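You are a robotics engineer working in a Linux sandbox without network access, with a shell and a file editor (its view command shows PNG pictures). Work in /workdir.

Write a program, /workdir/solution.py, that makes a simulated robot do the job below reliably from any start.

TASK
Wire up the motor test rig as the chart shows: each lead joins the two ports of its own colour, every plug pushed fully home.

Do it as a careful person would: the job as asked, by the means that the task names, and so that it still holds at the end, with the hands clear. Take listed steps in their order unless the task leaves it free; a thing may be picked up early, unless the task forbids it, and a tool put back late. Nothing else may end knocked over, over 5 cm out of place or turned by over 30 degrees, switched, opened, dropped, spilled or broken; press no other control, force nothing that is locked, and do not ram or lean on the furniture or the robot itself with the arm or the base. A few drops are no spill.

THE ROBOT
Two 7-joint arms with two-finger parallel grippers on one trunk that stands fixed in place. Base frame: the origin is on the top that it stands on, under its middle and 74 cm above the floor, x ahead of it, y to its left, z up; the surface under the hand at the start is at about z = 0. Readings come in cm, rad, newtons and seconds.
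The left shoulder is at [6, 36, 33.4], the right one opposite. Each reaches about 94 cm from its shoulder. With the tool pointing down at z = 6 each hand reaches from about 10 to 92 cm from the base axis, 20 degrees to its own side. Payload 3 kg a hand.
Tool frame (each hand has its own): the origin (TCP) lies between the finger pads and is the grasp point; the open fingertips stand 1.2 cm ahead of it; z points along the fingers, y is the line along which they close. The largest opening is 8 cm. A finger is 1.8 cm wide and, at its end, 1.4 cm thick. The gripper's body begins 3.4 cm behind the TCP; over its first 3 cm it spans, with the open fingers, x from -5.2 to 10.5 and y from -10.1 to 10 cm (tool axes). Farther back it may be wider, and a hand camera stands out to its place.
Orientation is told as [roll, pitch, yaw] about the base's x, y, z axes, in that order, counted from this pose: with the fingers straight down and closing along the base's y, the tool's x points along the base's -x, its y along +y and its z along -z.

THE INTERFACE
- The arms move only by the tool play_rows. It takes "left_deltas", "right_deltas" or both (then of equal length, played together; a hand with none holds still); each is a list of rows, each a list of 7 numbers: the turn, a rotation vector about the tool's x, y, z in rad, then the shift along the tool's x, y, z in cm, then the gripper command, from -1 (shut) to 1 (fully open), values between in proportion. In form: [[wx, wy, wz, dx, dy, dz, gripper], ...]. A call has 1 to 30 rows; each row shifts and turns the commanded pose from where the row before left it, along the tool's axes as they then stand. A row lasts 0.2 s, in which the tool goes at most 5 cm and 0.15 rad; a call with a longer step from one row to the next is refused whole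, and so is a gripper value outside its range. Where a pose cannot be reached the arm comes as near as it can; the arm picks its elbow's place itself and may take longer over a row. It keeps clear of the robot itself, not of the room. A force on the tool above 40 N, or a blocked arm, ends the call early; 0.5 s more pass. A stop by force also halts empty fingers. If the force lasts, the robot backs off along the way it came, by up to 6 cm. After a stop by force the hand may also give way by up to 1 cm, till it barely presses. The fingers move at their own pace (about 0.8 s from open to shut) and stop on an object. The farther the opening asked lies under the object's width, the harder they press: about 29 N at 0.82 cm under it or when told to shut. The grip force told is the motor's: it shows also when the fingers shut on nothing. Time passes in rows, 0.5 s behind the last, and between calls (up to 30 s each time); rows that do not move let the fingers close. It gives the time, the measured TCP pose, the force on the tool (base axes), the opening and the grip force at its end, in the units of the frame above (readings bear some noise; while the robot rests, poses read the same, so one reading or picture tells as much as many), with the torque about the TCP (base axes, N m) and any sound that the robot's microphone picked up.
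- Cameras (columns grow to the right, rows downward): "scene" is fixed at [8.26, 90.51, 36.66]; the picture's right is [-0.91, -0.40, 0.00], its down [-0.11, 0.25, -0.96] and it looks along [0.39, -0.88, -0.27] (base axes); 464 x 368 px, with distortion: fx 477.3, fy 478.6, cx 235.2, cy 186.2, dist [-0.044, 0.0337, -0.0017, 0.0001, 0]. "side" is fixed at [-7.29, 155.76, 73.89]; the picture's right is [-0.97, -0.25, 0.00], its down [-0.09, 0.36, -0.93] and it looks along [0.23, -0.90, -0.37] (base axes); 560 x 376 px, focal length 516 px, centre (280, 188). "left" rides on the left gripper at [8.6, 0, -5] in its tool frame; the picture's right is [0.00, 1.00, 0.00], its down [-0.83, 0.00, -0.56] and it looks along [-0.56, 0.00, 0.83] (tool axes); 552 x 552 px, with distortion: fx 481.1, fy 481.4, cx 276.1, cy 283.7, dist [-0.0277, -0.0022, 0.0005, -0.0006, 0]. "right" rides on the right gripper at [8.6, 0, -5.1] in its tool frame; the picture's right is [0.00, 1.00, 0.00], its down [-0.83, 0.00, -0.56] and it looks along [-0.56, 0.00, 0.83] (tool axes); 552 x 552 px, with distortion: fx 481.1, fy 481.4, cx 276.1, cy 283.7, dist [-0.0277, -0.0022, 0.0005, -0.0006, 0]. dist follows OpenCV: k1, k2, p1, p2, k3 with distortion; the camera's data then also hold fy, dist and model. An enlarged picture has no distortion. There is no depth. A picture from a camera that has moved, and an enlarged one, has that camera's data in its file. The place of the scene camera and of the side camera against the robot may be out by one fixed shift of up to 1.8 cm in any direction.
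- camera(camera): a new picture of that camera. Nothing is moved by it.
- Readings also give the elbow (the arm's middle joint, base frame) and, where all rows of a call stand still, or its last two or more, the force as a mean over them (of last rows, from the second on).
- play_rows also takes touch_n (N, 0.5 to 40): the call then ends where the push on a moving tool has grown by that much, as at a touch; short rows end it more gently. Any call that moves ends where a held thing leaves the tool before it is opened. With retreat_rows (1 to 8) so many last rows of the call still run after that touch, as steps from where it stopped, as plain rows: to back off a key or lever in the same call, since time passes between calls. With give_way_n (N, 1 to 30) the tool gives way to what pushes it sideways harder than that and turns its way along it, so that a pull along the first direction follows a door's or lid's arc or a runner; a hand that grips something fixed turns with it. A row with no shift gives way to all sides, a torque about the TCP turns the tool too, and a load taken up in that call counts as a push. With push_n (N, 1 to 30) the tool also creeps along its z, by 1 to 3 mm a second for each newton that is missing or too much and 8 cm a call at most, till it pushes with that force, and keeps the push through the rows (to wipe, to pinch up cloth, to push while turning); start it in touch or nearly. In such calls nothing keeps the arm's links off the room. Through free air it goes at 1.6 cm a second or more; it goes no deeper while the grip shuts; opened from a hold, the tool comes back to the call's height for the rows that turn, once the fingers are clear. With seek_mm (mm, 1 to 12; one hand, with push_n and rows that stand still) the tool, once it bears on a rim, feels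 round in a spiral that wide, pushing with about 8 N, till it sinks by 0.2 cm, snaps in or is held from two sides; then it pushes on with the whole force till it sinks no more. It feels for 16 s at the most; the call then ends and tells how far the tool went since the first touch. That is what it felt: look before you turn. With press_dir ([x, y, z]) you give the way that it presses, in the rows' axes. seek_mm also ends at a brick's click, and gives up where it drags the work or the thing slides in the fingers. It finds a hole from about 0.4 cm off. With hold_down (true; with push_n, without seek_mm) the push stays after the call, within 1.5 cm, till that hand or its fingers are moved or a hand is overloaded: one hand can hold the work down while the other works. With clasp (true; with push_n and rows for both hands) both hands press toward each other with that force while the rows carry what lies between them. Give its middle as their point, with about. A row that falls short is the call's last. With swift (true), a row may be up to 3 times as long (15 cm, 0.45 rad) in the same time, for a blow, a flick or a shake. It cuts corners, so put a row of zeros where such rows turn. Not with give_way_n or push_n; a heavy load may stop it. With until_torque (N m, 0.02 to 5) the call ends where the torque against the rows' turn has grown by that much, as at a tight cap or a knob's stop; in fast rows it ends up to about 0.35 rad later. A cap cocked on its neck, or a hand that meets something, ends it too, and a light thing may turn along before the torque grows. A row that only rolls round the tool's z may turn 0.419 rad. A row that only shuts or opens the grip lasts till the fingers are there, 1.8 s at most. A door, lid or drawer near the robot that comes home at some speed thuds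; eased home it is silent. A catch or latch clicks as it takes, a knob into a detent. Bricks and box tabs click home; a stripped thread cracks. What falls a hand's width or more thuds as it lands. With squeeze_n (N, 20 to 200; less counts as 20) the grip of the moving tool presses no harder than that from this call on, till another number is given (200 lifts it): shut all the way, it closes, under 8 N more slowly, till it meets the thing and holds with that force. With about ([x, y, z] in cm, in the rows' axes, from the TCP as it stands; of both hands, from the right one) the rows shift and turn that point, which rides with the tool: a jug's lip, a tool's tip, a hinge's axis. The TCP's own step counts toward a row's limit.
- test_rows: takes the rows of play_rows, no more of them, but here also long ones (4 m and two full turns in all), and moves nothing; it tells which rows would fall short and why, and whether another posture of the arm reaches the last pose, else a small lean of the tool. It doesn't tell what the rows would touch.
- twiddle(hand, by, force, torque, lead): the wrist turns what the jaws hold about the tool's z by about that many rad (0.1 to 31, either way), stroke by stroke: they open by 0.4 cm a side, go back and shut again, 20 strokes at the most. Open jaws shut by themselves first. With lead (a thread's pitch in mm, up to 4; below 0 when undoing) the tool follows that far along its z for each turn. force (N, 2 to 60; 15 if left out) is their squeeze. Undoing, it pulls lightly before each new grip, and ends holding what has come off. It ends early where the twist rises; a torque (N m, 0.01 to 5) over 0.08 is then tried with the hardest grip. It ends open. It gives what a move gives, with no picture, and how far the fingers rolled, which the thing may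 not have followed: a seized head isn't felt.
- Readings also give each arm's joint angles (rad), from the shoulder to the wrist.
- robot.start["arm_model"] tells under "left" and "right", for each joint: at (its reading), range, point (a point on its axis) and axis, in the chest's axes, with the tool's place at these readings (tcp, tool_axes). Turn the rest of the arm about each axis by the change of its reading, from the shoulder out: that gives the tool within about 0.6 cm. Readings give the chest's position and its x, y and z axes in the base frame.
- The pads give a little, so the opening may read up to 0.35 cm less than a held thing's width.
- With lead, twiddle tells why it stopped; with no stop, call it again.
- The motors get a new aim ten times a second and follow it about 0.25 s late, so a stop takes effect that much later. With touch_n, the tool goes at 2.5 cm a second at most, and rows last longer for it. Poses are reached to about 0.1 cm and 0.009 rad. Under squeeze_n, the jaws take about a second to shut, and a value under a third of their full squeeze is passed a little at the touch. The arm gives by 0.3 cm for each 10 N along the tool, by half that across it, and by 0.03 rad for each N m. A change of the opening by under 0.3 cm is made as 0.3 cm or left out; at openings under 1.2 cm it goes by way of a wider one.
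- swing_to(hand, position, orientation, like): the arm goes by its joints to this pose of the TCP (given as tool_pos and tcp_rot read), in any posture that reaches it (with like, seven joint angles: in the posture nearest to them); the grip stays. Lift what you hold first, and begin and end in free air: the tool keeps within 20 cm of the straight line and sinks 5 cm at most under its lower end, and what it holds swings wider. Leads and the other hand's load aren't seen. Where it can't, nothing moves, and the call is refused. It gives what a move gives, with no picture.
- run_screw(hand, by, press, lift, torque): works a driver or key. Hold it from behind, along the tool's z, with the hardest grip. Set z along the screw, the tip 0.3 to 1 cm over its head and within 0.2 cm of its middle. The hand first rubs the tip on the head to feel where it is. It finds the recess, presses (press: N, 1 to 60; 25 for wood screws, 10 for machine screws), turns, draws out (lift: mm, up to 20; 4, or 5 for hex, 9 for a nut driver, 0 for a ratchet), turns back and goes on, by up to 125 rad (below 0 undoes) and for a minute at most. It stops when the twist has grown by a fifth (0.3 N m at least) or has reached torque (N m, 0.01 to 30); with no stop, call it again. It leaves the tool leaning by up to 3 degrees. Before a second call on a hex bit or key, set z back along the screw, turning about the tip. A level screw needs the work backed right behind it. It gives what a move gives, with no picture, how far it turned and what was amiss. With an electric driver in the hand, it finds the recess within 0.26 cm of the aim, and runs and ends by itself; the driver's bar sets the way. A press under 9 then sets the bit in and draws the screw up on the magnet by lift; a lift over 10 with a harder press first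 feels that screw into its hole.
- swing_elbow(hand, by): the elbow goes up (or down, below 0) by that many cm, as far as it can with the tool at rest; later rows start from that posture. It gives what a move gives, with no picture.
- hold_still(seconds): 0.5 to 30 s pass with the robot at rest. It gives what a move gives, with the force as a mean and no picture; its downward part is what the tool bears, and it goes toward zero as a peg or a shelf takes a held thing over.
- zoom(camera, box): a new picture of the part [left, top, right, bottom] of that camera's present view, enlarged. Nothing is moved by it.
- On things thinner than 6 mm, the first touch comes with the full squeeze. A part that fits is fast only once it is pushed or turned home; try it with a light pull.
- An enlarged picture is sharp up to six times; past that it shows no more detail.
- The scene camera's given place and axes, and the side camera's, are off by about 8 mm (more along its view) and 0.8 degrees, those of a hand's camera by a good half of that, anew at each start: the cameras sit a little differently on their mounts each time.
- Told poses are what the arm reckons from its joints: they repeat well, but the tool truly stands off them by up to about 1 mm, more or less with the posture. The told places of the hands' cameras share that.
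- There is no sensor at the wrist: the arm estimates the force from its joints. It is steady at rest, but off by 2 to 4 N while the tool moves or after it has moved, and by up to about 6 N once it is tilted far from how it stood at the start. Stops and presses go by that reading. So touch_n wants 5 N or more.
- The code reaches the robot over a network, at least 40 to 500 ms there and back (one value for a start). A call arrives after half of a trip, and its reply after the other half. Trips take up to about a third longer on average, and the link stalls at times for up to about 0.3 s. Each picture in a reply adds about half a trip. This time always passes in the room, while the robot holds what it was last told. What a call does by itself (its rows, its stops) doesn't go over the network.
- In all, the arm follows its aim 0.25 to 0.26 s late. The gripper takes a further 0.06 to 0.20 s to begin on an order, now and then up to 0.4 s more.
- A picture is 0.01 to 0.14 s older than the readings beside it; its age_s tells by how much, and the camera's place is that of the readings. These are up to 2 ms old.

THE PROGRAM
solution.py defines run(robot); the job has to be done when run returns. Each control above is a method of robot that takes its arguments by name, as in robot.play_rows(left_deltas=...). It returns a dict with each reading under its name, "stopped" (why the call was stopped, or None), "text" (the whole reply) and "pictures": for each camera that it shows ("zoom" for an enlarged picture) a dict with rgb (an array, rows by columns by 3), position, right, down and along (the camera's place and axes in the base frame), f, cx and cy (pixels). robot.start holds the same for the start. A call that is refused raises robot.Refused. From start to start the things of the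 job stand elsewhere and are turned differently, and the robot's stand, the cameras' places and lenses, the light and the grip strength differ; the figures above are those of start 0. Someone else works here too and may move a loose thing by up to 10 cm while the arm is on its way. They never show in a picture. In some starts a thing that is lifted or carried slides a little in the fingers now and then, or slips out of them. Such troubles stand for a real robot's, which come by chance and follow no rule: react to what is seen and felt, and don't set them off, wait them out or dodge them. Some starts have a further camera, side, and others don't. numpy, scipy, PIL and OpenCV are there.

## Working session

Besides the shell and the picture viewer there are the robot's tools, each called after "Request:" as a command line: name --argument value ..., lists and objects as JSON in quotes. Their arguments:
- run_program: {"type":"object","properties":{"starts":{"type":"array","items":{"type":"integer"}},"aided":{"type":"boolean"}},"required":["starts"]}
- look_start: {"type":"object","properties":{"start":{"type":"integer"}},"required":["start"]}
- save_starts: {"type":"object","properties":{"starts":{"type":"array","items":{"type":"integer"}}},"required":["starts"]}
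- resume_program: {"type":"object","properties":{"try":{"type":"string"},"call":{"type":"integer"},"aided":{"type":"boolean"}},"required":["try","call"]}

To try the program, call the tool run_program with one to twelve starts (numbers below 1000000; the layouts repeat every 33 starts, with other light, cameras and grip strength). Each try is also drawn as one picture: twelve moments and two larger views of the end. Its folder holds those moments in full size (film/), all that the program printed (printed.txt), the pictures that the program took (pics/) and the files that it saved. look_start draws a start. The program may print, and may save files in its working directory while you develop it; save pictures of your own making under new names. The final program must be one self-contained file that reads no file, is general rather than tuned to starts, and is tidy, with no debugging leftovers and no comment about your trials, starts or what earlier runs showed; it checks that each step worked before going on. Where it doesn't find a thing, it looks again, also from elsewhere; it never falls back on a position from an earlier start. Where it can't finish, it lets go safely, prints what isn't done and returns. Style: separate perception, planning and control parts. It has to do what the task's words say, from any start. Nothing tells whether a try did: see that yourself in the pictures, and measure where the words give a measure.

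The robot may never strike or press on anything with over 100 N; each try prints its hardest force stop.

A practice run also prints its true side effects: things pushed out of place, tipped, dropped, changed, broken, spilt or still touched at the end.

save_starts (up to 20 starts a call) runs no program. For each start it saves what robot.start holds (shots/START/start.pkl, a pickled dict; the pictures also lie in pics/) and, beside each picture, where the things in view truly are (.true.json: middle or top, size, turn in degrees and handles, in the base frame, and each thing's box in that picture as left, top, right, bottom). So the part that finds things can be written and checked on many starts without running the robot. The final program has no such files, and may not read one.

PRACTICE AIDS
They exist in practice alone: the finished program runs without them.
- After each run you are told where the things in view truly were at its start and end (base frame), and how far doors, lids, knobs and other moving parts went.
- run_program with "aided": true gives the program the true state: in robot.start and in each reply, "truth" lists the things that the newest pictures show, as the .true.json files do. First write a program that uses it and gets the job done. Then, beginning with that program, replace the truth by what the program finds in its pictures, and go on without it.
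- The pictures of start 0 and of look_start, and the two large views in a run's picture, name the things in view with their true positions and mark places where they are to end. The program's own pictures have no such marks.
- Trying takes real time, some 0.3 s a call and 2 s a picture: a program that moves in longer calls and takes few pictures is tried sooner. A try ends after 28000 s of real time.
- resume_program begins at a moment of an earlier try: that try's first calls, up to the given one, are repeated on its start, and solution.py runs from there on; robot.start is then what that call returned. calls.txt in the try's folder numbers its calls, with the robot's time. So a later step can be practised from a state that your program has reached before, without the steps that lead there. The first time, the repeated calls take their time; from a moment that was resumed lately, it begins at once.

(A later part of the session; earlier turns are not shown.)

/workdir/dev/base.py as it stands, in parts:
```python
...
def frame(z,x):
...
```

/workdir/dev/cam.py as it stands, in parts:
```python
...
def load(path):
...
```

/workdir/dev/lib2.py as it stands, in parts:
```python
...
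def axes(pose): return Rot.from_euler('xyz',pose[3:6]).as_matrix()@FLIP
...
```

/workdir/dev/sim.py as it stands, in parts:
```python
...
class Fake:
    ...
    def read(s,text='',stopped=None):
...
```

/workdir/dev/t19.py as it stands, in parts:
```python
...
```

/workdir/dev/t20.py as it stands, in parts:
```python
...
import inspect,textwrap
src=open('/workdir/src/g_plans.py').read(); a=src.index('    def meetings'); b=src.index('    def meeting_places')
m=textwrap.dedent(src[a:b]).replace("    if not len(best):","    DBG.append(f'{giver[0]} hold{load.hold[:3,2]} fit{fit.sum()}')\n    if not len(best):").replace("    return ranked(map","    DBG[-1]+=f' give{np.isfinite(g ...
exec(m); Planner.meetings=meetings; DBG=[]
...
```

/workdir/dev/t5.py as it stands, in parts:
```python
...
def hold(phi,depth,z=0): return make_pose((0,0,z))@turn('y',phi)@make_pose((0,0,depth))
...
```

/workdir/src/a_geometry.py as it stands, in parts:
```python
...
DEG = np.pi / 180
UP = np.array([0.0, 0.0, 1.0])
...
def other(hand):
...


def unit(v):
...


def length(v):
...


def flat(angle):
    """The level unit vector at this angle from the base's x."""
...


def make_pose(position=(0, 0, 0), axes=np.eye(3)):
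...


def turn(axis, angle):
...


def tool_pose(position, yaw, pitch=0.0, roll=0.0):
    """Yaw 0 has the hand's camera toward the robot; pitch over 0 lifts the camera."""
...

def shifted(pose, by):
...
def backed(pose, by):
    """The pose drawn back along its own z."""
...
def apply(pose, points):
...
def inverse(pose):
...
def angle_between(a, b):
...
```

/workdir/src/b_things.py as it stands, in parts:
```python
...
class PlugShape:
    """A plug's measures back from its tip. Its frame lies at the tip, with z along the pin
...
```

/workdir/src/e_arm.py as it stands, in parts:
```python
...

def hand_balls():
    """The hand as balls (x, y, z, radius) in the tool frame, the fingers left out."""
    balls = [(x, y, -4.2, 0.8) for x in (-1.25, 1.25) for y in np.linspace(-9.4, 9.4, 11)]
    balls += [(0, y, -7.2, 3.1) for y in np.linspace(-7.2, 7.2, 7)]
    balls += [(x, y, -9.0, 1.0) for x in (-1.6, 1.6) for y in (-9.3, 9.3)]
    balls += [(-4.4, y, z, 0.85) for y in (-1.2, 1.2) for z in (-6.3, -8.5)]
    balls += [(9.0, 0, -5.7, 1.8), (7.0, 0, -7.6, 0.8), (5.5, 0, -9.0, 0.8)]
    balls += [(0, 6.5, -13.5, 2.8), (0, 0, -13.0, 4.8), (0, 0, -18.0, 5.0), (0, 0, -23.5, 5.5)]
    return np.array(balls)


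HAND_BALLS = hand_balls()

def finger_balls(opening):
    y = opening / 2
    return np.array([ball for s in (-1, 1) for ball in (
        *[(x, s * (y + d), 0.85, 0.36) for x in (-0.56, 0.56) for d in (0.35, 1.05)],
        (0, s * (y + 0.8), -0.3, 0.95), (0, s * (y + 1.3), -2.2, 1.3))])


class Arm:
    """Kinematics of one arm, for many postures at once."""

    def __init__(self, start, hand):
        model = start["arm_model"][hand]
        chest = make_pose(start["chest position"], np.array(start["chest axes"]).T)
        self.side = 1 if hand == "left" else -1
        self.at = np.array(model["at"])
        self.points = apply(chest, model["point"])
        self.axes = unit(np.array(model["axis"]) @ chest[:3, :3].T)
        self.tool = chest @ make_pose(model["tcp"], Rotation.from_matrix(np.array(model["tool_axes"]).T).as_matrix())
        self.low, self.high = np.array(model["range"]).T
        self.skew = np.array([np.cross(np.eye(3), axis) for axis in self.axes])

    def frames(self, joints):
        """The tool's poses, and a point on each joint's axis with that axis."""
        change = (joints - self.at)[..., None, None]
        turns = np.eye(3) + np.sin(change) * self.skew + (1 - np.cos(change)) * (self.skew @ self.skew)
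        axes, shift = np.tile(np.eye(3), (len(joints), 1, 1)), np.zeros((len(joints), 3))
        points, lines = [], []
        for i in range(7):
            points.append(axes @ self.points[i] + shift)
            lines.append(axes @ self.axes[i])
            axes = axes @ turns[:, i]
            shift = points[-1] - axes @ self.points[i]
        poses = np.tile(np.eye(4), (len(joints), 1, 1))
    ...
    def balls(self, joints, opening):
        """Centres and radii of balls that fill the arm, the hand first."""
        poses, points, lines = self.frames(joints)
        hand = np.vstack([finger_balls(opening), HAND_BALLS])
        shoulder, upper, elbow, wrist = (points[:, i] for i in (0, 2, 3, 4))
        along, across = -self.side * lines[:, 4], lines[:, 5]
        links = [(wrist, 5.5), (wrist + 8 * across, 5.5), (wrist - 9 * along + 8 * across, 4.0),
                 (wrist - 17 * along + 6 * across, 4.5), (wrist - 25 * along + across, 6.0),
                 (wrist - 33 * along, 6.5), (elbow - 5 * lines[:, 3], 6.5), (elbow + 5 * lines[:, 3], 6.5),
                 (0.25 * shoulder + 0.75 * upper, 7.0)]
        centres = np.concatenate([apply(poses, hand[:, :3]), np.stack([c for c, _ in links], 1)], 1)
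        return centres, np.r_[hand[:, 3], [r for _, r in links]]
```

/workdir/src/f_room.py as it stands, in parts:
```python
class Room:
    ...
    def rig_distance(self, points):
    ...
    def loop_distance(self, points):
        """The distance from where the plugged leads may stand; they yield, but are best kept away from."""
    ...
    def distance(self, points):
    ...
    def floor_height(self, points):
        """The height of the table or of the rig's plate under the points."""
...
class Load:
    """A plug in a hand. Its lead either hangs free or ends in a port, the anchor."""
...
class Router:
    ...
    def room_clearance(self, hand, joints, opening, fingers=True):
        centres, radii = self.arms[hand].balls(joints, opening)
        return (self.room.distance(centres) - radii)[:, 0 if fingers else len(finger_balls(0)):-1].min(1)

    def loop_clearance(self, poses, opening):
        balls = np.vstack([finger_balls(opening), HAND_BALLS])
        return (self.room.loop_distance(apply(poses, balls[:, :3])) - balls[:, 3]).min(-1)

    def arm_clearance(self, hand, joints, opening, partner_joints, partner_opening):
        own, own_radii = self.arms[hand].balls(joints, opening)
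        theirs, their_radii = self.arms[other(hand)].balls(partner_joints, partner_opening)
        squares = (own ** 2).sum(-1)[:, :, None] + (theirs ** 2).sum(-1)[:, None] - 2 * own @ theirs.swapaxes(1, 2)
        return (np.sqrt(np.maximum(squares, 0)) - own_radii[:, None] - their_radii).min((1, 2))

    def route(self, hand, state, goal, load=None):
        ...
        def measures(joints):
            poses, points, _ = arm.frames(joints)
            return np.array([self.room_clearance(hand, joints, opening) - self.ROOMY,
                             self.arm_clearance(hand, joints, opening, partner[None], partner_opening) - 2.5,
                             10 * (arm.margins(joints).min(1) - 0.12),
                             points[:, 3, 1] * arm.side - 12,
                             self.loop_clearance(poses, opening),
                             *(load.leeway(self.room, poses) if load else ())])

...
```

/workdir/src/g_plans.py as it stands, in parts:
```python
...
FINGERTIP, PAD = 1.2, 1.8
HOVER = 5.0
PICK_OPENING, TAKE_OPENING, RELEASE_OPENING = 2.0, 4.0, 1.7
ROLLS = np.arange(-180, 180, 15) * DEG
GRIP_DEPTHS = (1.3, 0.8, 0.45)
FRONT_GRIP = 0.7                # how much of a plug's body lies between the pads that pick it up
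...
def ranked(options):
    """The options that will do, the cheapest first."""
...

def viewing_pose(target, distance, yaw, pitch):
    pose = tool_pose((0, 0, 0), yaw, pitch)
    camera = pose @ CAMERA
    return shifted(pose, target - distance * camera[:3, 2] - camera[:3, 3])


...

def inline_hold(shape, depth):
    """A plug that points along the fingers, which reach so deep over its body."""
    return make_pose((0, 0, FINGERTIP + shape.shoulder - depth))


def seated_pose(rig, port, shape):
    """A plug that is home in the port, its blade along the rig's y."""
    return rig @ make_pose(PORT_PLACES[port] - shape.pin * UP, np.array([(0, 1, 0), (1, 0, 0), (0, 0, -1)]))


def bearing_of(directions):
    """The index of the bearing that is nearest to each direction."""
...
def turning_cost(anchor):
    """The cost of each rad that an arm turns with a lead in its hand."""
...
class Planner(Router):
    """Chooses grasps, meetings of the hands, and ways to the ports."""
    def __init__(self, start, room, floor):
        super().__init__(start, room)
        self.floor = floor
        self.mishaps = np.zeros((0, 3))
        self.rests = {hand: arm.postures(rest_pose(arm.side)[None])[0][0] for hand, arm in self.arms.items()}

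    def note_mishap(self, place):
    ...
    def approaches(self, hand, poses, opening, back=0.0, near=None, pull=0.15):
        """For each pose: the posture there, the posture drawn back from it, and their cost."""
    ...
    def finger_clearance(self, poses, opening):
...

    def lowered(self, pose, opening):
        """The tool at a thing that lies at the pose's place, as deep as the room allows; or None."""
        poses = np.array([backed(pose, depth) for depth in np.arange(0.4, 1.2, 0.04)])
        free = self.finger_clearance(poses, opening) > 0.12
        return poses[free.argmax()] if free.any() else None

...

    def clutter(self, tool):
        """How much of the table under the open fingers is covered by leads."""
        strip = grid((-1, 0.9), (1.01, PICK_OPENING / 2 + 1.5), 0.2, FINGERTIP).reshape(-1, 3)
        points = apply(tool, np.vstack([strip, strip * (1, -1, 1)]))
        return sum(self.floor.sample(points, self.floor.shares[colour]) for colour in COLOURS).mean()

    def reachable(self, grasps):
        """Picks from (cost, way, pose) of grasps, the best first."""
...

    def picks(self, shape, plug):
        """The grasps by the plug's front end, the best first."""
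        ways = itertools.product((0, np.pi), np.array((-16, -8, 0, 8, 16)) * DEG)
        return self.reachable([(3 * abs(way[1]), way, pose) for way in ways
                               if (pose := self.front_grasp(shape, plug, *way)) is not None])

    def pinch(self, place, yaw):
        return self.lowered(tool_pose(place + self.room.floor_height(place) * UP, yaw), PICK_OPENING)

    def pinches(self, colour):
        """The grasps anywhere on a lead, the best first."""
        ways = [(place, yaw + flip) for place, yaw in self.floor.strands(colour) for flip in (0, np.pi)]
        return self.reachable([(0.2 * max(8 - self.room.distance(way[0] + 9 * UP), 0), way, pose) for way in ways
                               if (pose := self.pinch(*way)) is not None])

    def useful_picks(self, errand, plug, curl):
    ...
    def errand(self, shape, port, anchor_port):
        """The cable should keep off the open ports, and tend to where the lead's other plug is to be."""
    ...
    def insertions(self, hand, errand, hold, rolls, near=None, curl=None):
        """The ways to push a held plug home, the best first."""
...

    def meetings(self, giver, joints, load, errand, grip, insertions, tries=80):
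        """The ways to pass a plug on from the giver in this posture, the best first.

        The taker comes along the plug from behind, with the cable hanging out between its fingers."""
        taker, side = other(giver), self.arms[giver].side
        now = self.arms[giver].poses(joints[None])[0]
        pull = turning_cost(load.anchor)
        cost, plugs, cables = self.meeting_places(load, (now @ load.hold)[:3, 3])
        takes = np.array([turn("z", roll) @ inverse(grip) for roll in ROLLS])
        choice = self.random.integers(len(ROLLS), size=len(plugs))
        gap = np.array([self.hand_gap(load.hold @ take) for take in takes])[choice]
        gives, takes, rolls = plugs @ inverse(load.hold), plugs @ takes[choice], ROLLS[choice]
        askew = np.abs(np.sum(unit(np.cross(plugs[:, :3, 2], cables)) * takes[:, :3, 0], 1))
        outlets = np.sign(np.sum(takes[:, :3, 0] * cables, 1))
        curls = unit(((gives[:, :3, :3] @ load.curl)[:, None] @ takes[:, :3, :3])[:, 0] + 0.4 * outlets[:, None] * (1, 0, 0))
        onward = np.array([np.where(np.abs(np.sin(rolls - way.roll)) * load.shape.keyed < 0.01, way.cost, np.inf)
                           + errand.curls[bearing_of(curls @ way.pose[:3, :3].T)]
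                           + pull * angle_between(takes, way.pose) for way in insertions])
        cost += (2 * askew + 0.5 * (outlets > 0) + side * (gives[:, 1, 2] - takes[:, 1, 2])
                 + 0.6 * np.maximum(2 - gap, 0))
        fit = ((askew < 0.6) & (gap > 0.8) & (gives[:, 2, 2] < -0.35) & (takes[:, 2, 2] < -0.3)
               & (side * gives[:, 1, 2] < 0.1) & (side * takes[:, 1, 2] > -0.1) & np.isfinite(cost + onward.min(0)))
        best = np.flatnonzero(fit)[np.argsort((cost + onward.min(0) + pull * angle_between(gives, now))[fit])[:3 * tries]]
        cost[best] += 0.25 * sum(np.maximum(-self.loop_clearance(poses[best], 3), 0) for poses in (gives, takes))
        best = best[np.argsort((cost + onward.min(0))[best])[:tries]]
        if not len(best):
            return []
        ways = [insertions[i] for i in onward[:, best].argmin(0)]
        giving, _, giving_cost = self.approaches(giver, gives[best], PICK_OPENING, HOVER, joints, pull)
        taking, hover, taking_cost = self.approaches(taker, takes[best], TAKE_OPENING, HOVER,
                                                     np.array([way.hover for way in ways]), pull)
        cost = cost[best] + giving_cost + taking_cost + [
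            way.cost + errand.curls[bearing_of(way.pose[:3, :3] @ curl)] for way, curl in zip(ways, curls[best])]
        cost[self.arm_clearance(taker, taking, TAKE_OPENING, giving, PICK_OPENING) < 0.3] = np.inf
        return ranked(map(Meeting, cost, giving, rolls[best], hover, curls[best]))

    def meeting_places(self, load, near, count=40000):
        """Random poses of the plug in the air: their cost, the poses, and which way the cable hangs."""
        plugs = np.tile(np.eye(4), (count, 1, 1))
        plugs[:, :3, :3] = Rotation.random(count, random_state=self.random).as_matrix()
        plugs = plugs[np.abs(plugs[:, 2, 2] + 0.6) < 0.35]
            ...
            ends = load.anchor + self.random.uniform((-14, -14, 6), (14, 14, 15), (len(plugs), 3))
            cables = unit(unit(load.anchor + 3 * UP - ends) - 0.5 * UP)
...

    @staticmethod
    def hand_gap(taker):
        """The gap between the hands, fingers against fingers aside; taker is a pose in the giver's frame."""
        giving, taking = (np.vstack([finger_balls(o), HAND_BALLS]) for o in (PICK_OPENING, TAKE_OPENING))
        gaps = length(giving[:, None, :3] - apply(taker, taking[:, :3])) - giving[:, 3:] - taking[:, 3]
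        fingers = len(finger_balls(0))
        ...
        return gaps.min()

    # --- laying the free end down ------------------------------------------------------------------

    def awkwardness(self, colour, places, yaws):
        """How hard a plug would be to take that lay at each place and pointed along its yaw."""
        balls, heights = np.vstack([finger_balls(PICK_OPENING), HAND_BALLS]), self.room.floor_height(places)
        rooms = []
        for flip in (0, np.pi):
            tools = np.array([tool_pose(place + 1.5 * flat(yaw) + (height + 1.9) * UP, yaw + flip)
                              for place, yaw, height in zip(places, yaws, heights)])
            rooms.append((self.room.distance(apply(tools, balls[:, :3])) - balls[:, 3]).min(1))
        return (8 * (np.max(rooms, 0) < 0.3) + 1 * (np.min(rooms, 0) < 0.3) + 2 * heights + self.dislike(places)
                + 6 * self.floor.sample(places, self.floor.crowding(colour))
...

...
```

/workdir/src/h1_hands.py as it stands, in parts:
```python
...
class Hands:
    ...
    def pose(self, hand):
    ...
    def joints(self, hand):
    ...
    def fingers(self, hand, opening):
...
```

```bash
cd /workdir && python3 - <<'EOF'
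p='src/g_plans.py'; s=open(p).read()
a=s.index('    def meetings'); b=s.index('    @staticmethod\n    def hand_gap')
s=s[:a]+'''    def meetings(self, giver, joints, load, errand, grip, insertions, tries=80):
        """The ways to pass a plug on from the giver in this posture, the best first.

        The taker comes along the plug from behind, with the cable hanging out between its fingers."""
        taker, pull = other(giver), turning_cost(load.anchor)
        now = self.arms[giver].poses(joints[None])[0]
        cost, gives, takes, rolls, cables = self.meeting_poses(giver, load, grip, (now @ load.hold)[:3, 3])
        outlets = np.sign(np.sum(takes[:, :3, 0] * cables, 1))
        curls = ((gives[:, :3, :3] @ load.curl)[:, None] @ takes[:, :3, :3])[:, 0]
        curls = unit(curls + 0.4 * outlets[:, None] * (1, 0, 0))
        onward = np.array([np.where(np.abs(np.sin(rolls - way.roll)) * load.shape.keyed < 0.01, way.cost, np.inf)
                           + errand.curls[bearing_of(curls @ way.pose[:3, :3].T)]
                           + pull * angle_between(takes, way.pose) for way in insertions])
        cost += 0.5 * (outlets > 0)
        guess = cost + onward.min(0) + pull * angle_between(gives, now)
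        best = cheapest(guess, 20 * tries)
        for poses, opening in ((gives[best], PICK_OPENING), (takes[best], TAKE_OPENING)):
            room = self.hand_clearance(self.room.distance, poses, opening)
            loops = self.hand_clearance(self.room.loop_distance, poses, opening)
            for column in (cost, guess):
                column[best] += np.where(room > 0.5, 0.3 * np.maximum(2 - room, 0) + 0.25 * np.maximum(-loops, 0), np.inf)
        best = best[cheapest(guess[best] + self.random.uniform(0, 1, len(best)), tries)]
        if not len(best):
            return []
        ways = [insertions[i] for i in onward[:, best].argmin(0)]
        giving, _, giving_cost = self.approaches(giver, gives[best], PICK_OPENING, HOVER, joints, pull)
        taking, hover, taking_cost = self.approaches(taker, takes[best], TAKE_OPENING, HOVER,
                                                     np.array([way.hover for way in ways]), pull)
        cost = cost[best] + giving_cost + taking_cost + [
            way.cost + errand.curls[bearing_of(way.pose[:3, :3] @ curl)] for way, curl in zip(ways, curls[best])]
        cost[self.arm_clearance(taker, taking, TAKE_OPENING, giving, PICK_OPENING) < 0.3] = np.inf
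        return ranked(map(Meeting, cost, giving, rolls[best], hover, curls[best]))

    def meeting_poses(self, giver, load, grip, near, count=60000):
        """Random meetings in which the hands form a V: their cost, the giver's and the taker's poses,
        the taker's roll about the plug, and which way the cable hangs."""
        side = self.arms[giver].side
        links = np.array([load.hold @ turn("z", roll) @ inverse(grip) for roll in ROLLS])
        gaps = np.array([self.hand_gap(link) for link in links])
        choice = self.random.choice(np.flatnonzero(gaps >= min(gaps.max(), 0.8)), count)
        gives = np.tile(np.eye(4), (count, 1, 1))
        gives[:, :3, :3] = Rotation.from_euler("ZYZ", self.random.uniform(
            (-side * np.pi, 110 * DEG, -np.pi), (0, 165 * DEG, np.pi), (count, 3))).as_matrix()
        pointing = (gives[:, :3, :3] @ links[choice, :3, 2:3])[..., 0]
        fit = (pointing[:, 2] < -0.3) & (side * pointing[:, 1] > -0.1) & (gaps[choice] > 0.4)
        gives, choice = gives[fit], choice[fit]
        plugs = gives @ load.hold
        cost, ends, cables = self.meeting_places(load, plugs[:, :3, 2], near)
        gives = shifted(gives, ends - apply(plugs, (0, 0, -load.shape.end)))
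        takes = gives @ links[choice]
        askew = np.abs(np.sum(unit(np.cross(plugs[:, :3, 2], cables)) * takes[:, :3, 0], 1))
        cost += 2 * askew + side * (gives[:, 1, 2] - takes[:, 1, 2]) + 0.6 * np.maximum(2 - gaps[choice], 0)
        fit = np.isfinite(cost) & (askew < 0.6)
        return cost[fit], gives[fit], takes[fit], ROLLS[choice[fit]], cables[fit]

    def meeting_places(self, load, axes, near):
        """Random places for the ends of plugs that point along the axes: their cost, the places,
        and which way the cable hangs."""
        if load.anchor is None:
            ends = self.random.uniform((18, -28, Load.HANG), (42, 28, Load.HANG + 4), axes.shape)
            cables = np.tile(-UP, (len(axes), 1))
            cost = 0.4 * np.maximum(7 - self.room.rig_distance(ends * (1, 1, 0)), 0)
        else:
            ends = load.anchor + self.random.uniform((-14, -14, 6), (14, 14, 17), axes.shape)
            cables = unit(unit(load.anchor + 3 * UP - ends) - 0.5 * UP)
            span = length(ends - 2 * axes - load.anchor - 5 * UP)
            cost = np.where(span < 14, 0.15 * np.abs(span - 11), np.inf)
        return cost + 0.08 * length(ends - near) + 1.5 * np.maximum(np.sum(axes * cables, 1) - 0.5, 0), ends, cables

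'''+s[b:]
s=s.replace('''def viewing_pose''','''def cheapest(costs, count):
    """The indices of the lowest finite costs."""
    order = np.argsort(costs)[:count]
    return order[np.isfinite(costs[order])]


def viewing_pose''')
s=s.replace("np.arange(0.4, 1.2, 0.04)","np.arange(0.6, 1.2, 0.04)")
open(p,'w').write(s)
p='src/f_room.py'; s=open(p).read()
s=s.replace('''    def loop_clearance(self, poses, opening):
        balls = np.vstack([finger_balls(opening), HAND_BALLS])
        return (self.room.loop_distance(apply(poses, balls[:, :3])) - balls[:, 3]).min(-1)
''','''    @staticmethod
    def hand_clearance(distance, poses, opening):
        balls = np.vstack([finger_balls(opening), HAND_BALLS])
        return (distance(apply(poses, balls[:, :3])) - balls[:, 3]).min(-1)
''').replace("self.loop_clearance(poses, opening),","self.hand_clearance(self.room.loop_distance, poses, opening),")
open(p,'w').write(s)
p='src/g_plans.py'; s=open(p).read()
s=s.replace('''        balls, heights = np.vstack([finger_balls(PICK_OPENING), HAND_BALLS]), self.room.floor_height(places)
        rooms = []
        for flip in (0, np.pi):
            tools = np.array([tool_pose(place + 1.5 * flat(yaw) + (height + 1.9) * UP, yaw + flip)
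                              for place, yaw, height in zip(places, yaws, heights)])
            rooms.append((self.room.distance(apply(tools, balls[:, :3])) - balls[:, 3]).min(1))
''','''        heights = self.room.floor_height(places)
        tools = np.array([tool_pose(place + 1.5 * flat(yaw) + (height + 1.9) * UP, yaw)
                          for place, yaw, height in zip(places, yaws, heights)])
        rooms = [self.hand_clearance(self.room.distance, tools @ turn("z", flip), PICK_OPENING) for flip in (0, np.pi)]
''')
open(p,'w').write(s)
EOF
sed -i 's/def meeting_places/def meeting_poses/; s/fit{fit.sum()}/n{len(gives)} b{len(best)}/' dev/t20.py
export OMP_NUM_THREADS=1 OPENBLAS_NUM_THREADS=1; time python3 dev/t20.py 1 2>&1 | tr -d "'" | cut -c1-300
```

```text
Traceback (most recent call last):
  File "/workdir/dev/t20.py", line 13, in <module>
    u=P.useful_picks(e,plug,np.zeros(3))
  File "/workdir/src/g_plans.py", line 188, in useful_picks
    for meeting in self.meetings(pick.hand, joints, load, errand, *takers[pick.hand], tries=30)[:1]:
                   ~~~~~~~~~~~~~^^^^^^^^^^^^^^^^^^^^^^^^^^^^^^^^^^^^^^^^^^^^^^^^^^^^^^^^^^^^^^^
  File "<string>", line 7, in meetings
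  File "/workdir/src/g_plans.py", line 283, in meeting_poses
    gives[:, :3, :3] = Rotation.from_euler("ZYZ", self.random.uniform(
                                                  ~~~~~~~~~~~~~~~~~~~^
  File "numpy/random/_generator.pyx", line 1112, in numpy.random._generator.Generator.uniform
  File "numpy/random/_common.pyx", line 619, in numpy.random._common.cont
  File "numpy/random/_common.pyx", line 524, in numpy.random._common.cont_broadcast_2
  File "numpy/random/_common.pyx", line 387, in numpy.random._common.check_array_constraint
ValueError: high - low < 0
real	0m1.438s
user	0m1.318s
sys	0m0.101s
```

```bash
cd /workdir && python3 - <<'EOF'
p='src/g_plans.py'; s=open(p).read()
a=s.index('        gives = np.tile(np.eye(4), (count'); b=s.index('        pointing =')
s=s[:a]+'        gives = self.slants[giver]\n'+s[b:]
s=s.replace("def meeting_poses(self, giver, load, grip, near, count=60000):","def meeting_poses(self, giver, load, grip, near):").replace("0.8)), count)","0.8)), len(self.slants[giver]))")
s=s.replace('''        self.mishaps = np.zeros((0, 3))
''','''        self.mishaps = np.zeros((0, 3))
        self.slants = {hand: slanted_poses(arm.side, self.random) for hand, arm in self.arms.items()}
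''')
s=s.replace('''def inline_hold''','''def slanted_poses(side, random, count=50000):
    """Random turns of a tool that points down and toward the other arm."""
    angles = random.uniform((0, 110 * DEG, -np.pi), (np.pi, 165 * DEG, np.pi), (count, 3)) * (-side, 1, 1)
    poses = np.tile(np.eye(4), (count, 1, 1))
    poses[:, :3, :3] = Rotation.from_euler("ZYZ", angles).as_matrix()
    return poses


def inline_hold''')
open(p,'w').write(s)
EOF
export OMP_NUM_THREADS=1 OPENBLAS_NUM_THREADS=1; time python3 dev/t20.py 1 2>&1 | tr -d "'" | cut -c1-300
```

```text
black [28. 31.  1.] [-0.5  0.9  0. ] OK [r hold[-0.99 -0.    0.14] n0 b0, l hold[-1. -0.  0.] n3135 b30 give4 take25 both3 ok3, l hold[1. 0. 0.] n3024 b30 give8 take17 both6 ok6]
black [23. 29.  0.] [-0.4  0.9 -0.3] FAIL [r hold[-0.96  0.    0.28] n0 b0]
black [32. 29.  0.] [ 0.2  1.  -0.2] OK 
black [32. 28.  0.] [-0.3  0.9 -0.4] FAIL []
black [24. 24.  0.] [-0.6  0.7 -0.3] FAIL [r hold[-0.99  0.    0.14] n0 b0, l hold[ 0.96 -0.    0.28] n3866 b30 give5 take25 both5 ok0, l hold[-0.99  0.    0.14] n0 b0]
black [27. 33.  1.] [-0.9  0.5  0. ] OK 
black [36. 27.  0.] [ 0.5  0.8 -0.3] OK 
black [27. 29.  1.] [-0.2  1.   0. ] OK 
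black [36. 29.  1.] [0.7 0.7 0. ] OK 
black [35. 30.  1.] [0.4 0.9 0. ] OK 
red [16. 18.  1.] [-0.7  0.7  0. ] OK [r hold[-1.  0. -0.] n3156 b30 give20 take14 both8 ok8, l hold[ 1. -0.  0.] n2958 b30 give4 take19 both3 ok3, l hold[-1.  0. -0.] n3185 b30 give7 take21 both3 ok3, r hold[ 0.96 -0.    0.28] n3922 b30 give19 take16 both10 ok1]
red [15. 18.  1.] [-1.   0.2  0. ] OK [r hold[-1. -0.  0.] n3200 b30 give19 take8 both4 ok4, r hold[0.99 0.   0.14] n3529 b30 give18 take13 both7 ok1, l hold[ 1. -0.  0.] n2984 b30 give5 take21 both3 ok2]
red [19.  7.  0.] [-0.6 -0.8 -0.3] FAIL [r hold[-1.  0.  0.] n3111 b30 give22 take7 both6 ok0, l hold[-1.  0.  0.] n3272 b30 give4 take22 both2 ok0]
red [17.  8.  0.] [-0.8 -0.4 -0.4] FAIL [r hold[-1.  0. -0.] n3152 b30 give16 take18 both11 ok0, l hold[-1.  0. -0.] n3107 b30 give3 take29 both3 ok0, r hold[ 0.96 -0.    0.28] n3897 b30 give20 take11 both7 ok0]
red [15.  7.  0.] [-0.8 -0.3 -0.5] FAIL [r hold[-0.99  0.    0.14] n0 b0, l hold[-0.99  0.    0.14] n0 b0]
red [14. 10.  0.] [-1.  -0.1 -0.2] FAIL []
red [17. 19.  1.] [-1.   0.3  0. ] OK 
red [17.  7.  0.] [-0.7 -0.5 -0.4] FAIL [r hold[-0.99 -0.    0.14] n0 b0, l hold[-1. -0.  0.] n3091 b30 give1 take26 both1 ok0, r hold[0.96 0.   0.28] n3926 b30 give15 take13 both6 ok0]
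red [15.  3.  0.] [-0.8 -0.6 -0.1] OK 
red [16.  9.  0.] [-0.9 -0.4 -0.2] OK 
real	0m21.575s
user	0m21.122s
sys	0m0.127s
```

```bash
cd /workdir && cat > dev/t21.py <<'EOF'
exec(open('/workdir/dev/env.py').read())
sh=PlugShape('red')
def gaps(taker):
    giving,taking=(np.vstack([finger_balls(o),HAND_BALLS]) for o in (1.1,1.1))
    g=length(giving[:,None,:3]-apply(taker,taking[:,:3]))-giving[:,3:]-taking[:,3]; f=12
    return Planner.hand_gap(taker),g[:f,:f].min()
for depth in (1.3,.8):
  for flip in (0,np.pi):
    for tilt in (-30,-15,0,8,16,24,32):
        ax=np.array([-np.cos(flip)*np.cos(tilt*DEG),0,np.sin(tilt*DEG)]); y=np.array([0,1.,0])
        R=np.column_stack([np.cross(y,ax),y,ax]); front=np.array([np.cos(flip)*.2,0,.7]); hold=make_pose(front+ax*sh.pin,R)
        r=[gaps(hold@turn('z',a*DEG)@inverse(inline_hold(sh,depth))) for a in range(0,181,30)]
        print(depth,round(flip),f'{tilt:4d}',' '.join(f'{a:5.1f}/{b:4.1f}' for a,b in r))
EOF
python3 dev/t21.py; grep -h 'fit ' runs/032_start*/log.txt | grep -v 'slope -\?[0-3] ' | grep -E '\[ *[0-9.]+ +-?[0-9.]+ +[0-3]\.[0-9]* *\]' | cut -c1-150 | head
```

```text
1.3 0  -30   4.1/ 0.5   3.0/ 0.4   1.8/ 0.5  -0.1/ 0.7   1.8/ 0.5   2.6/ 0.4   0.2/ 0.5
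1.3 0  -15   2.0/ 0.5   1.9/ 0.4   0.1/ 0.5  -1.9/ 0.7   0.1/ 0.5   1.1/ 0.4  -2.3/ 0.5
1.3 0    0  -0.3/ 0.5  -0.3/ 0.5  -1.5/ 0.4  -3.8/ 0.6  -1.5/ 0.4   0.8/ 0.5  -1.3/ 0.5
1.3 0    8  -1.0/ 0.4  -1.0/ 0.3  -2.3/ 0.3  -4.6/ 0.5  -2.3/ 0.3  -0.5/ 0.3  -1.1/ 0.4
1.3 0   16  -1.1/ 0.2  -1.6/ 0.2  -2.8/ 0.1  -3.6/ 0.3  -2.8/ 0.1  -1.6/ 0.2  -1.4/ 0.2
1.3 0   24  -2.4/ 0.1  -2.4/ 0.0  -3.3/-0.0  -3.9/ 0.1  -3.3/-0.0  -2.4/ 0.0  -2.4/ 0.1
1.3 0   32  -3.4/-0.1  -3.4/-0.2  -3.4/-0.1  -3.4/-0.0  -3.4/-0.1  -3.4/-0.2  -3.7/-0.1
1.3 3  -30   4.1/ 0.5   3.0/ 0.4   2.5/ 0.5   2.4/ 0.7   2.5/ 0.5   3.0/ 0.4   4.1/ 0.5
1.3 3  -15   3.4/ 0.5   2.4/ 0.4   1.7/ 0.5   1.5/ 0.7   1.7/ 0.5   2.4/ 0.4   3.6/ 0.5
1.3 3    0   1.4/ 0.5   1.8/ 0.5   1.0/ 0.4   0.7/ 0.6   1.0/ 0.4   1.8/ 0.5   3.2/ 0.5
1.3 3    8   0.3/ 0.4   1.6/ 0.3   0.1/ 0.3  -0.2/ 0.5   0.1/ 0.3   1.6/ 0.3   2.3/ 0.4
1.3 3   16  -0.4/ 0.2   1.0/ 0.2  -0.8/ 0.1  -1.5/ 0.3  -0.8/ 0.1   1.1/ 0.2   1.2/ 0.2
1.3 3   24  -2.1/ 0.1  -0.0/ 0.0  -0.8/-0.0  -2.0/ 0.1  -0.8/-0.0  -0.0/ 0.0   0.3/ 0.1
1.3 3   32  -3.7/-0.1  -1.1/-0.2  -1.8/-0.1  -2.9/-0.0  -1.8/-0.1  -1.1/-0.2  -0.5/-0.1
0.8 0  -30   4.4/ 1.0   3.4/ 0.9   2.0/ 1.0   0.4/ 1.2   2.0/ 1.0   2.9/ 0.9   0.7/ 1.0
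0.8 0  -15   2.2/ 1.0   2.2/ 0.9   0.4/ 1.0  -1.4/ 1.2   0.4/ 1.0   1.3/ 0.9  -1.8/ 1.0
0.8 0    0  -0.3/ 1.0  -0.3/ 0.9  -1.4/ 0.9  -3.4/ 1.0  -1.4/ 0.9   0.8/ 0.9  -1.0/ 1.0
0.8 0    8  -1.2/ 0.8  -1.2/ 0.8  -2.3/ 0.8  -4.3/ 0.9  -2.3/ 0.8  -0.4/ 0.8  -0.7/ 0.8
0.8 0   16  -1.2/ 0.7  -1.6/ 0.6  -2.9/ 0.6  -3.8/ 0.6  -2.9/ 0.6  -1.6/ 0.6  -1.2/ 0.7
0.8 0   24  -2.6/ 0.6  -2.6/ 0.3  -3.6/ 0.3  -4.3/ 0.3  -3.6/ 0.3  -2.6/ 0.3  -2.6/ 0.6
0.8 0   32  -3.8/ 0.4  -3.8/-0.0  -3.8/ 0.0  -3.8/ 0.1  -3.8/ 0.0  -3.8/-0.0  -3.8/ 0.4
0.8 3  -30   4.4/ 1.0   3.4/ 0.9   2.9/ 1.0   2.8/ 1.2   2.9/ 1.0   3.4/ 0.9   4.4/ 1.0
0.8 3  -15   3.9/ 1.0   2.6/ 0.9   2.0/ 1.0   1.9/ 1.2   2.0/ 1.0   2.6/ 0.9   3.9/ 1.0
0.8 3    0   1.9/ 1.0   1.9/ 0.9   1.2/ 0.9   1.0/ 1.0   1.2/ 0.9   1.9/ 0.9   3.3/ 1.0
0.8 3    8   0.7/ 0.8   1.6/ 0.8   0.5/ 0.8   0.2/ 0.9   0.5/ 0.8   1.6/ 0.8   2.8/ 0.8
0.8 3   16  -0.1/ 0.7   1.2/ 0.6  -0.4/ 0.6  -1.1/ 0.6  -0.4/ 0.6   1.3/ 0.6   1.7/ 0.7
0.8 3   24  -1.8/ 0.6   0.4/ 0.3  -0.7/ 0.3  -1.8/ 0.3  -0.7/ 0.3   0.4/ 0.3   0.8/ 0.6
0.8 3   32  -3.5/ 0.4  -0.7/-0.0  -1.5/ 0.0  -3.0/ 0.1  -1.5/ 0.0  -0.7/-0.0  -0.3/ 0.4
   fit 4 orange [ 30.14 -19.86  24.32] slope -27 moved [-0.03  0.08 -0.01] [ 0.09 -0.  ] fits [0.84] | err [0.04 0.14 0.02] 62
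   fit 14 blue [ 31.21 -26.01  26.93] slope -34 moved [ 0.05  0.08 -0.09] [-0.02  0.01] fits [0.81] | err [0.11 0.09 0.13] 61
   fit 18 black [38.09 26.96 27.08] slope -26 moved [ 0.27 -0.    0.07] [ 0.11 -0.  ] fits [0.49] | err [-0.11  0.16  0.18] 59
   fit 11 blue [ 42.   -20.04  27.5 ] slope -29 moved [ 0.05 -0.    0.04] [-0.06  0.02] fits [0.7] | err [-0.    0.06 -0.  ] 64
   fit 9 blue [ 33.1  -19.06  24.5 ] slope -16 moved [-0.11 -0.   -0.02] [ 0.15 -0.02] fits [0.61] | err [0.1  0.04 0.  ] 65
   fit 3 orange [ 40.15 -17.96  25.01] slope -28 moved [ 0.04  0.   -0.06] [ 0.02 -0.01] fits [0.52] | err [0.05 0.04 0.01] 60
   fit 4 orange [ 40.16 -18.03  25.11] slope -32 moved [-0.07 -0.02 -0.15] [ 0.06 -0.  ] fits [0.87] | err [ 0.06 -0.03  0.11] 60
   fit 9 red [35.5  24.59 26.22] slope -37 moved [ 0.04 -0.07 -0.08] [0.06 0.  ] fits [0.86] | err [ 0.1  -0.01  0.02] 53
```

```bash
cd /workdir && python3 - <<'EOF'
def sub(path,a,b):
    s=open(path).read(); assert a in s,(path,a); open(path,'w').write(s.replace(a,b,1))
p='src/f_room.py'
sub(p,'''    def arm_clearance(self, hand, joints, opening, partner_joints, partner_opening):
        own, own_radii = self.arms[hand].balls(joints, opening)
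        theirs, their_radii = self.arms[other(hand)].balls(partner_joints, partner_opening)
        squares = (own ** 2).sum(-1)[:, :, None] + (theirs ** 2).sum(-1)[:, None] - 2 * own @ theirs.swapaxes(1, 2)
        return (np.sqrt(np.maximum(squares, 0)) - own_radii[:, None] - their_radii).min((1, 2))
''','''    def arm_clearance(self, hand, joints, opening, partner_joints, partner_opening, fingers=True):
        return ball_gap(*self.arms[hand].balls(joints, opening),
                        *self.arms[other(hand)].balls(partner_joints, partner_opening), fingers)
''')
sub(p,"[:, 0 if fingers else len(finger_balls(0)):-1]","[:, 0 if fingers else FINGER_BALLS:-1]")
sub(p,"        balls = np.vstack([finger_balls(opening), HAND_BALLS])\n","        balls = hand_balls(opening)\n")
p='src/e_arm.py'; s=open(p).read()
a=s.index('def hand_balls'); b=s.index('class Arm')
s=s[:a]+'''def finger_balls(opening):
    """The fingers as balls (x, y, z, radius) in the tool frame."""
    y = opening / 2
    return np.array([ball for s in (-1, 1) for ball in (
        *[(x, s * (y + d), 0.85, 0.36) for x in (-0.56, 0.56) for d in (0.35, 1.05)],
        (0, s * (y + 0.8), -0.3, 0.95), (0, s * (y + 1.3), -2.2, 1.3))])


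FINGER_BALLS = len(finger_balls(0))
PALM_BALLS = np.array([*[(x, y, -4.2, 0.8) for x in (-1.25, 1.25) for y in np.linspace(-9.4, 9.4, 11)],
                       *[(0, y, -7.2, 3.1) for y in np.linspace(-7.2, 7.2, 7)],
                       *[(x, y, -9.0, 1.0) for x in (-1.6, 1.6) for y in (-9.3, 9.3)],
                       *[(-4.4, y, z, 0.85) for y in (-1.2, 1.2) for z in (-6.3, -8.5)],
                       (9.0, 0, -5.7, 1.8), (7.0, 0, -7.6, 0.8), (5.5, 0, -9.0, 0.8),
                       (0, 6.5, -13.5, 2.8), (0, 0, -13.0, 4.8), (0, 0, -18.0, 5.0), (0, 0, -23.5, 5.5)])


def hand_balls(opening):
    return np.vstack([finger_balls(opening), PALM_BALLS])


def ball_gap(centres, radii, other_centres, other_radii, fingers=True):
    """The least gap between the balls of two hands or arms, with or without that between their fingers."""
    squares = ((centres ** 2).sum(-1)[:, :, None] + (other_centres ** 2).sum(-1)[:, None]
               - 2 * centres @ other_centres.swapaxes(1, 2))
    gaps = np.sqrt(np.maximum(squares, 0)) - radii[:, None] - other_radii
    if not fingers:
        gaps[:, :FINGER_BALLS, :FINGER_BALLS] = np.inf
    return gaps.min((1, 2))


'''+s[b:]
s=s.replace("hand = np.vstack([finger_balls(opening), HAND_BALLS])","hand = hand_balls(opening)")
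open(p,'w').write(s)
p='src/g_plans.py'; s=open(p).read()
a=s.index('    @staticmethod\n    def hand_gap'); b=s.index('    # --- laying the free end')
s=s[:a]+s[b:]
s=s.replace('''def seated_pose''','''def hand_links(hold, grip):
    """For each roll, where the taker is in the giver's frame as a plug passes from the hold to the grip,
    and the gap between the hands."""
    links = hold @ np.array([turn("z", roll) for roll in ROLLS]) @ inverse(grip)
    giver, taker = hand_balls(PICK_OPENING), hand_balls(TAKE_OPENING)
    return links, ball_gap(giver[None, :, :3], giver[:, 3], apply(links, taker[:, :3]), taker[:, 3], False)


def seated_pose''')
s=s.replace('''        links = np.array([load.hold @ turn("z", roll) @ inverse(grip) for roll in ROLLS])
        gaps = np.array([self.hand_gap(link) for link in links])
''','''        links, gaps = hand_links(load.hold, grip)
''')
s=s.replace("giving, PICK_OPENING) < 0.3]","giving, PICK_OPENING, False) < 0.3]")
a=s.index('    def lowered'); b=s.index('    def clutter')
s=s[:a]+'''    def lowered(self, pose, bite, play):
        """The tool over a thing at the pose's place, with the fingertips at least a bite past it and
        some play left to the room; or None."""
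        poses = np.array([backed(pose, FINGERTIP - past) for past in np.arange(0.6, bite, -0.04)])
        free = self.finger_clearance(poses, PICK_OPENING) > play
        return poses[free.argmax()] if free.any() else None

    def front_grasp(self, shape, plug, flip, lean):
        """The tool's pose that has the pads on the plug's front end. It is square to the plug but for
        the lean, which is over 0 toward the cable."""
        pitch = -np.cos(flip) * (lean + np.arcsin(plug[2, 2]))
        place = apply(plug, (0, 0, -shape.pin - FRONT_GRIP / 2))
        pose = tool_pose(place, np.arctan2(plug[1, 2], plug[0, 2]) + flip, pitch)
        return self.lowered(pose @ make_pose((-np.cos(flip) * (PAD - FRONT_GRIP) / 2, 0, 0)), 0.19, 0.1)

'''+s[b:]
a=s.index('    def picks'); b=s.index('    def pinches')
s=s[:a]+'''    def picks(self, shape, plug):
        """The grasps by the plug's front end that leave room for the other hand, the best first."""
        grasps = []
        for way in itertools.product((0, np.pi), np.arange(-12, 19, 6) * DEG):
            pose = self.front_grasp(shape, plug, *way)
            if pose is not None:
                gaps = hand_links(inverse(pose) @ plug, inline_hold(shape, GRIP_DEPTHS[0]))[1]
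                if gaps.max() > 0.7:
                    grasps.append((3 * abs(way[1]) + np.mean(gaps < 0.8), way, pose))
        return self.reachable(grasps)

    def pinch(self, place, yaw):
        return self.lowered(tool_pose(place + self.room.floor_height(place) * UP, yaw), 0.1, 0.02)

'''+s[b:]
open(p,'w').write(s)
EOF
export OMP_NUM_THREADS=1 OPENBLAS_NUM_THREADS=1; (python3 dev/t19.py 2 6 > dev/c0.txt 2>&1 &) ; python3 dev/t19.py 1 5 2>&1 | tr -d "'" | cut -d'{' -f1; sleep 5; tr -d "'" < dev/c0.txt | cut -d'{' -f1
```

```text
1 orange 200 1.2 [4r, 5l, 3l, 4r, 3r, 5l, 4r, 5l, 4l, 5l] 
1 yellow 230 1.4 [4r, 3r, 3r, 4r, 4r, 4l, 3r, 3r, 5l, 5r] 
1 blue 240 2.3 [3r, 3r, 4l, 4r, 3r, 2r, 3r, 2r, 3r, 3r] 
1 white 230 1.8 [4r, 5r, 6r, 5r, 4l, geo, 6l, geo, 6l, geo] 
1 black 90 0.2 [13l, 4r, 4r, 4r, 4l, 5r, 4r, 4l, 6r, 4r] 
1 red 180 0.2 [4r, 4r, 6r, 4r, 4r, 5r, 5r, 8l, 6r, 5r] 
5 orange 260 2.3 [2r, 4l, 6r, 3r, 5r, 3r, 3r, 8l, 8l, 5r] 
5 yellow 230 2.0 [5l, 4r, geo, 5l, 5l, 7r, 4r, 5l, 4r, 5r] 
5 blue 240 2.8 [4r, 3r, 4l, 3r, 3r, 4l, 4r, 3r, geo, geo] 
5 white 220 1.7 [ik, 4l, 4l, 5l, 5l, 6r, geo, 4l, 5l, ik] 
5 black 100 0.1 [4r, 4r, 5r, 8l, 5r, 4r, 5r, 4r, 7r, 3r] 
5 red 160 0.2 [5r, 5r, 5r, 4r, 5r, 4r, 5r, 4r, ik, 5r] 
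2 orange 210 0.6 [5r, 4r, 4l, 4l, 5l, 5l, 7r, 5r, 5l, 4l] 
2 yellow 220 1.8 [4l, 4l, 4l, 3r, 4l, 3r, 3l, 4r, 4r, 4r] 
2 blue 230 3.2 [3r, 3r, 4l, 4l, 3r, 4l, 3r, 4l, 4l, 3l] 
2 white 150 1.4 [ik, ik, 6r, ik, 5r, 4r, 5l, 7r, 5r, 4r] 
2 black 80 0.0 [4l, 4l, 3l, 3l, 6r, 5l, 3l, 4r, 3l, ik] 
2 red 170 0.3 [5r, 4r, 3r, 4r, 5r, 6r, ik, 4r, 4r, 3r] 
6 orange 210 4.6 [6l, 9l, 7l, ik, 6r, 8l, geo, 6l, ik, 7l] 
6 yellow 230 2.1 [5l, geo, 7r, 9l, ik, 5l, geo, geo, 5r, geo] 
6 blue 230 3.6 [5l, 4r, 3l, 4l, 3r, 6l, 7r, 6l, 5l, 4r] 
6 white 120 7.9 [geo, ik, geo, ik, ik, 9r, ik, ik, 11l, geo] 
6 black 50 2.9 [10r, 8r, ik, 5r, 7l, 7r, 5r, 7r, 7r, 8l] 
6 red 60 4.0 [8r, 6l, 8r, ik, geo, 6l, 9r, 5l, 4l, 7l] 
```

```bash
cd /workdir && cat > dev/sims.sh <<'EOF'
#!/bin/bash
cd /workdir; export OMP_NUM_THREADS=1 OPENBLAS_NUM_THREADS=1
printf '%s\n' "$@" | xargs -P2 -n1 python3 dev/sim.py 2>&1 | sed -e 's/there is no way to the/NW/g; s/arm found no way back/NB/g; s/   set down/ sd/g; s/hand did not get there/NT/g; s/the //g' | cut -c1-420 | sort -n
EOF
chmod +x dev/sims.sh; time dev/sims.sh 0 1 2 3 4 5 7 8 9 10 11 12 13 14
```

```text
0 12 34s or190 ye230 bl210 wh210 bl70 re190 | 
1 12 31s or190 ye230 bl240 wh170 bl90 re180 | blue: NG / sd blue [ 49. -27.]
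2 12 41s or180 ye230 ye230 bl210 wh210 bl80 re170 | orange: right NB / right NT (out of reach) / sd orange [ 25. -12.] / orange: right NB / right NB / sd orange [ 25. -12.] / yellow: NG / blue: NW
3 12 42s or190 ye240 bl240 wh170 bl190 re170 re90 | red: NG / sd red [ 27. -23.] / red: NG / red: right NB / right NB / sd red [24. 12.]
4 11 45s or180 ye270 bl260 wh170 bl90 re190 | white: right NB / sd white [18. -5.] / red: NW / red: NW / red: NW / red: NW / red: NW / red: NW
5 12 37s or280 or260 ye190 bl210 wh210 bl180 re140 | orange: NG / black: NW / black: NW / black: NW / black: NW
7 12 32s or170 ye230 bl240 bl240 wh170 bl80 re200 | blue: NG
8 12 34s or190 ye250 bl260 wh220 bl80 re190 | yellow: left NB / left NB / sd yellow [ 34. -17.] / yellow: NW / yellow: NW / yellow: NW
9 12 52s or180 ye250 bl240 bl240 wh210 bl90 re180 | blue: NG / black: MEET / left NT (out of reach) / red: right NB / sd red [20. 14.]
10 12 26s or180 ye240 bl240 wh210 bl90 re190 | 
11 12 42s or190 ye230 bl240 wh210 bl90 re160 re150 re150 re90 re90 | red: NG / sd red [ 37. -26.] / red: NG / red: NG / red: NG / red: NG
12 12 40s or200 ye230 bl210 wh210 bl90 re180 | blue: NG / sd blue [ 27. -23.] / white: NW / white: NW
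13 12 46s or190 ye260 bl260 wh210 bl90 re180 | white: NW / white: NW / white: NW / white: NW
14 12 46s or180 ye220 bl210 wh210 bl90 re190 re190 | red: NW port / sd red [41. 27.] / red: NG
real	4m48.511s
user	9m13.237s
sys	0m3.007s
```

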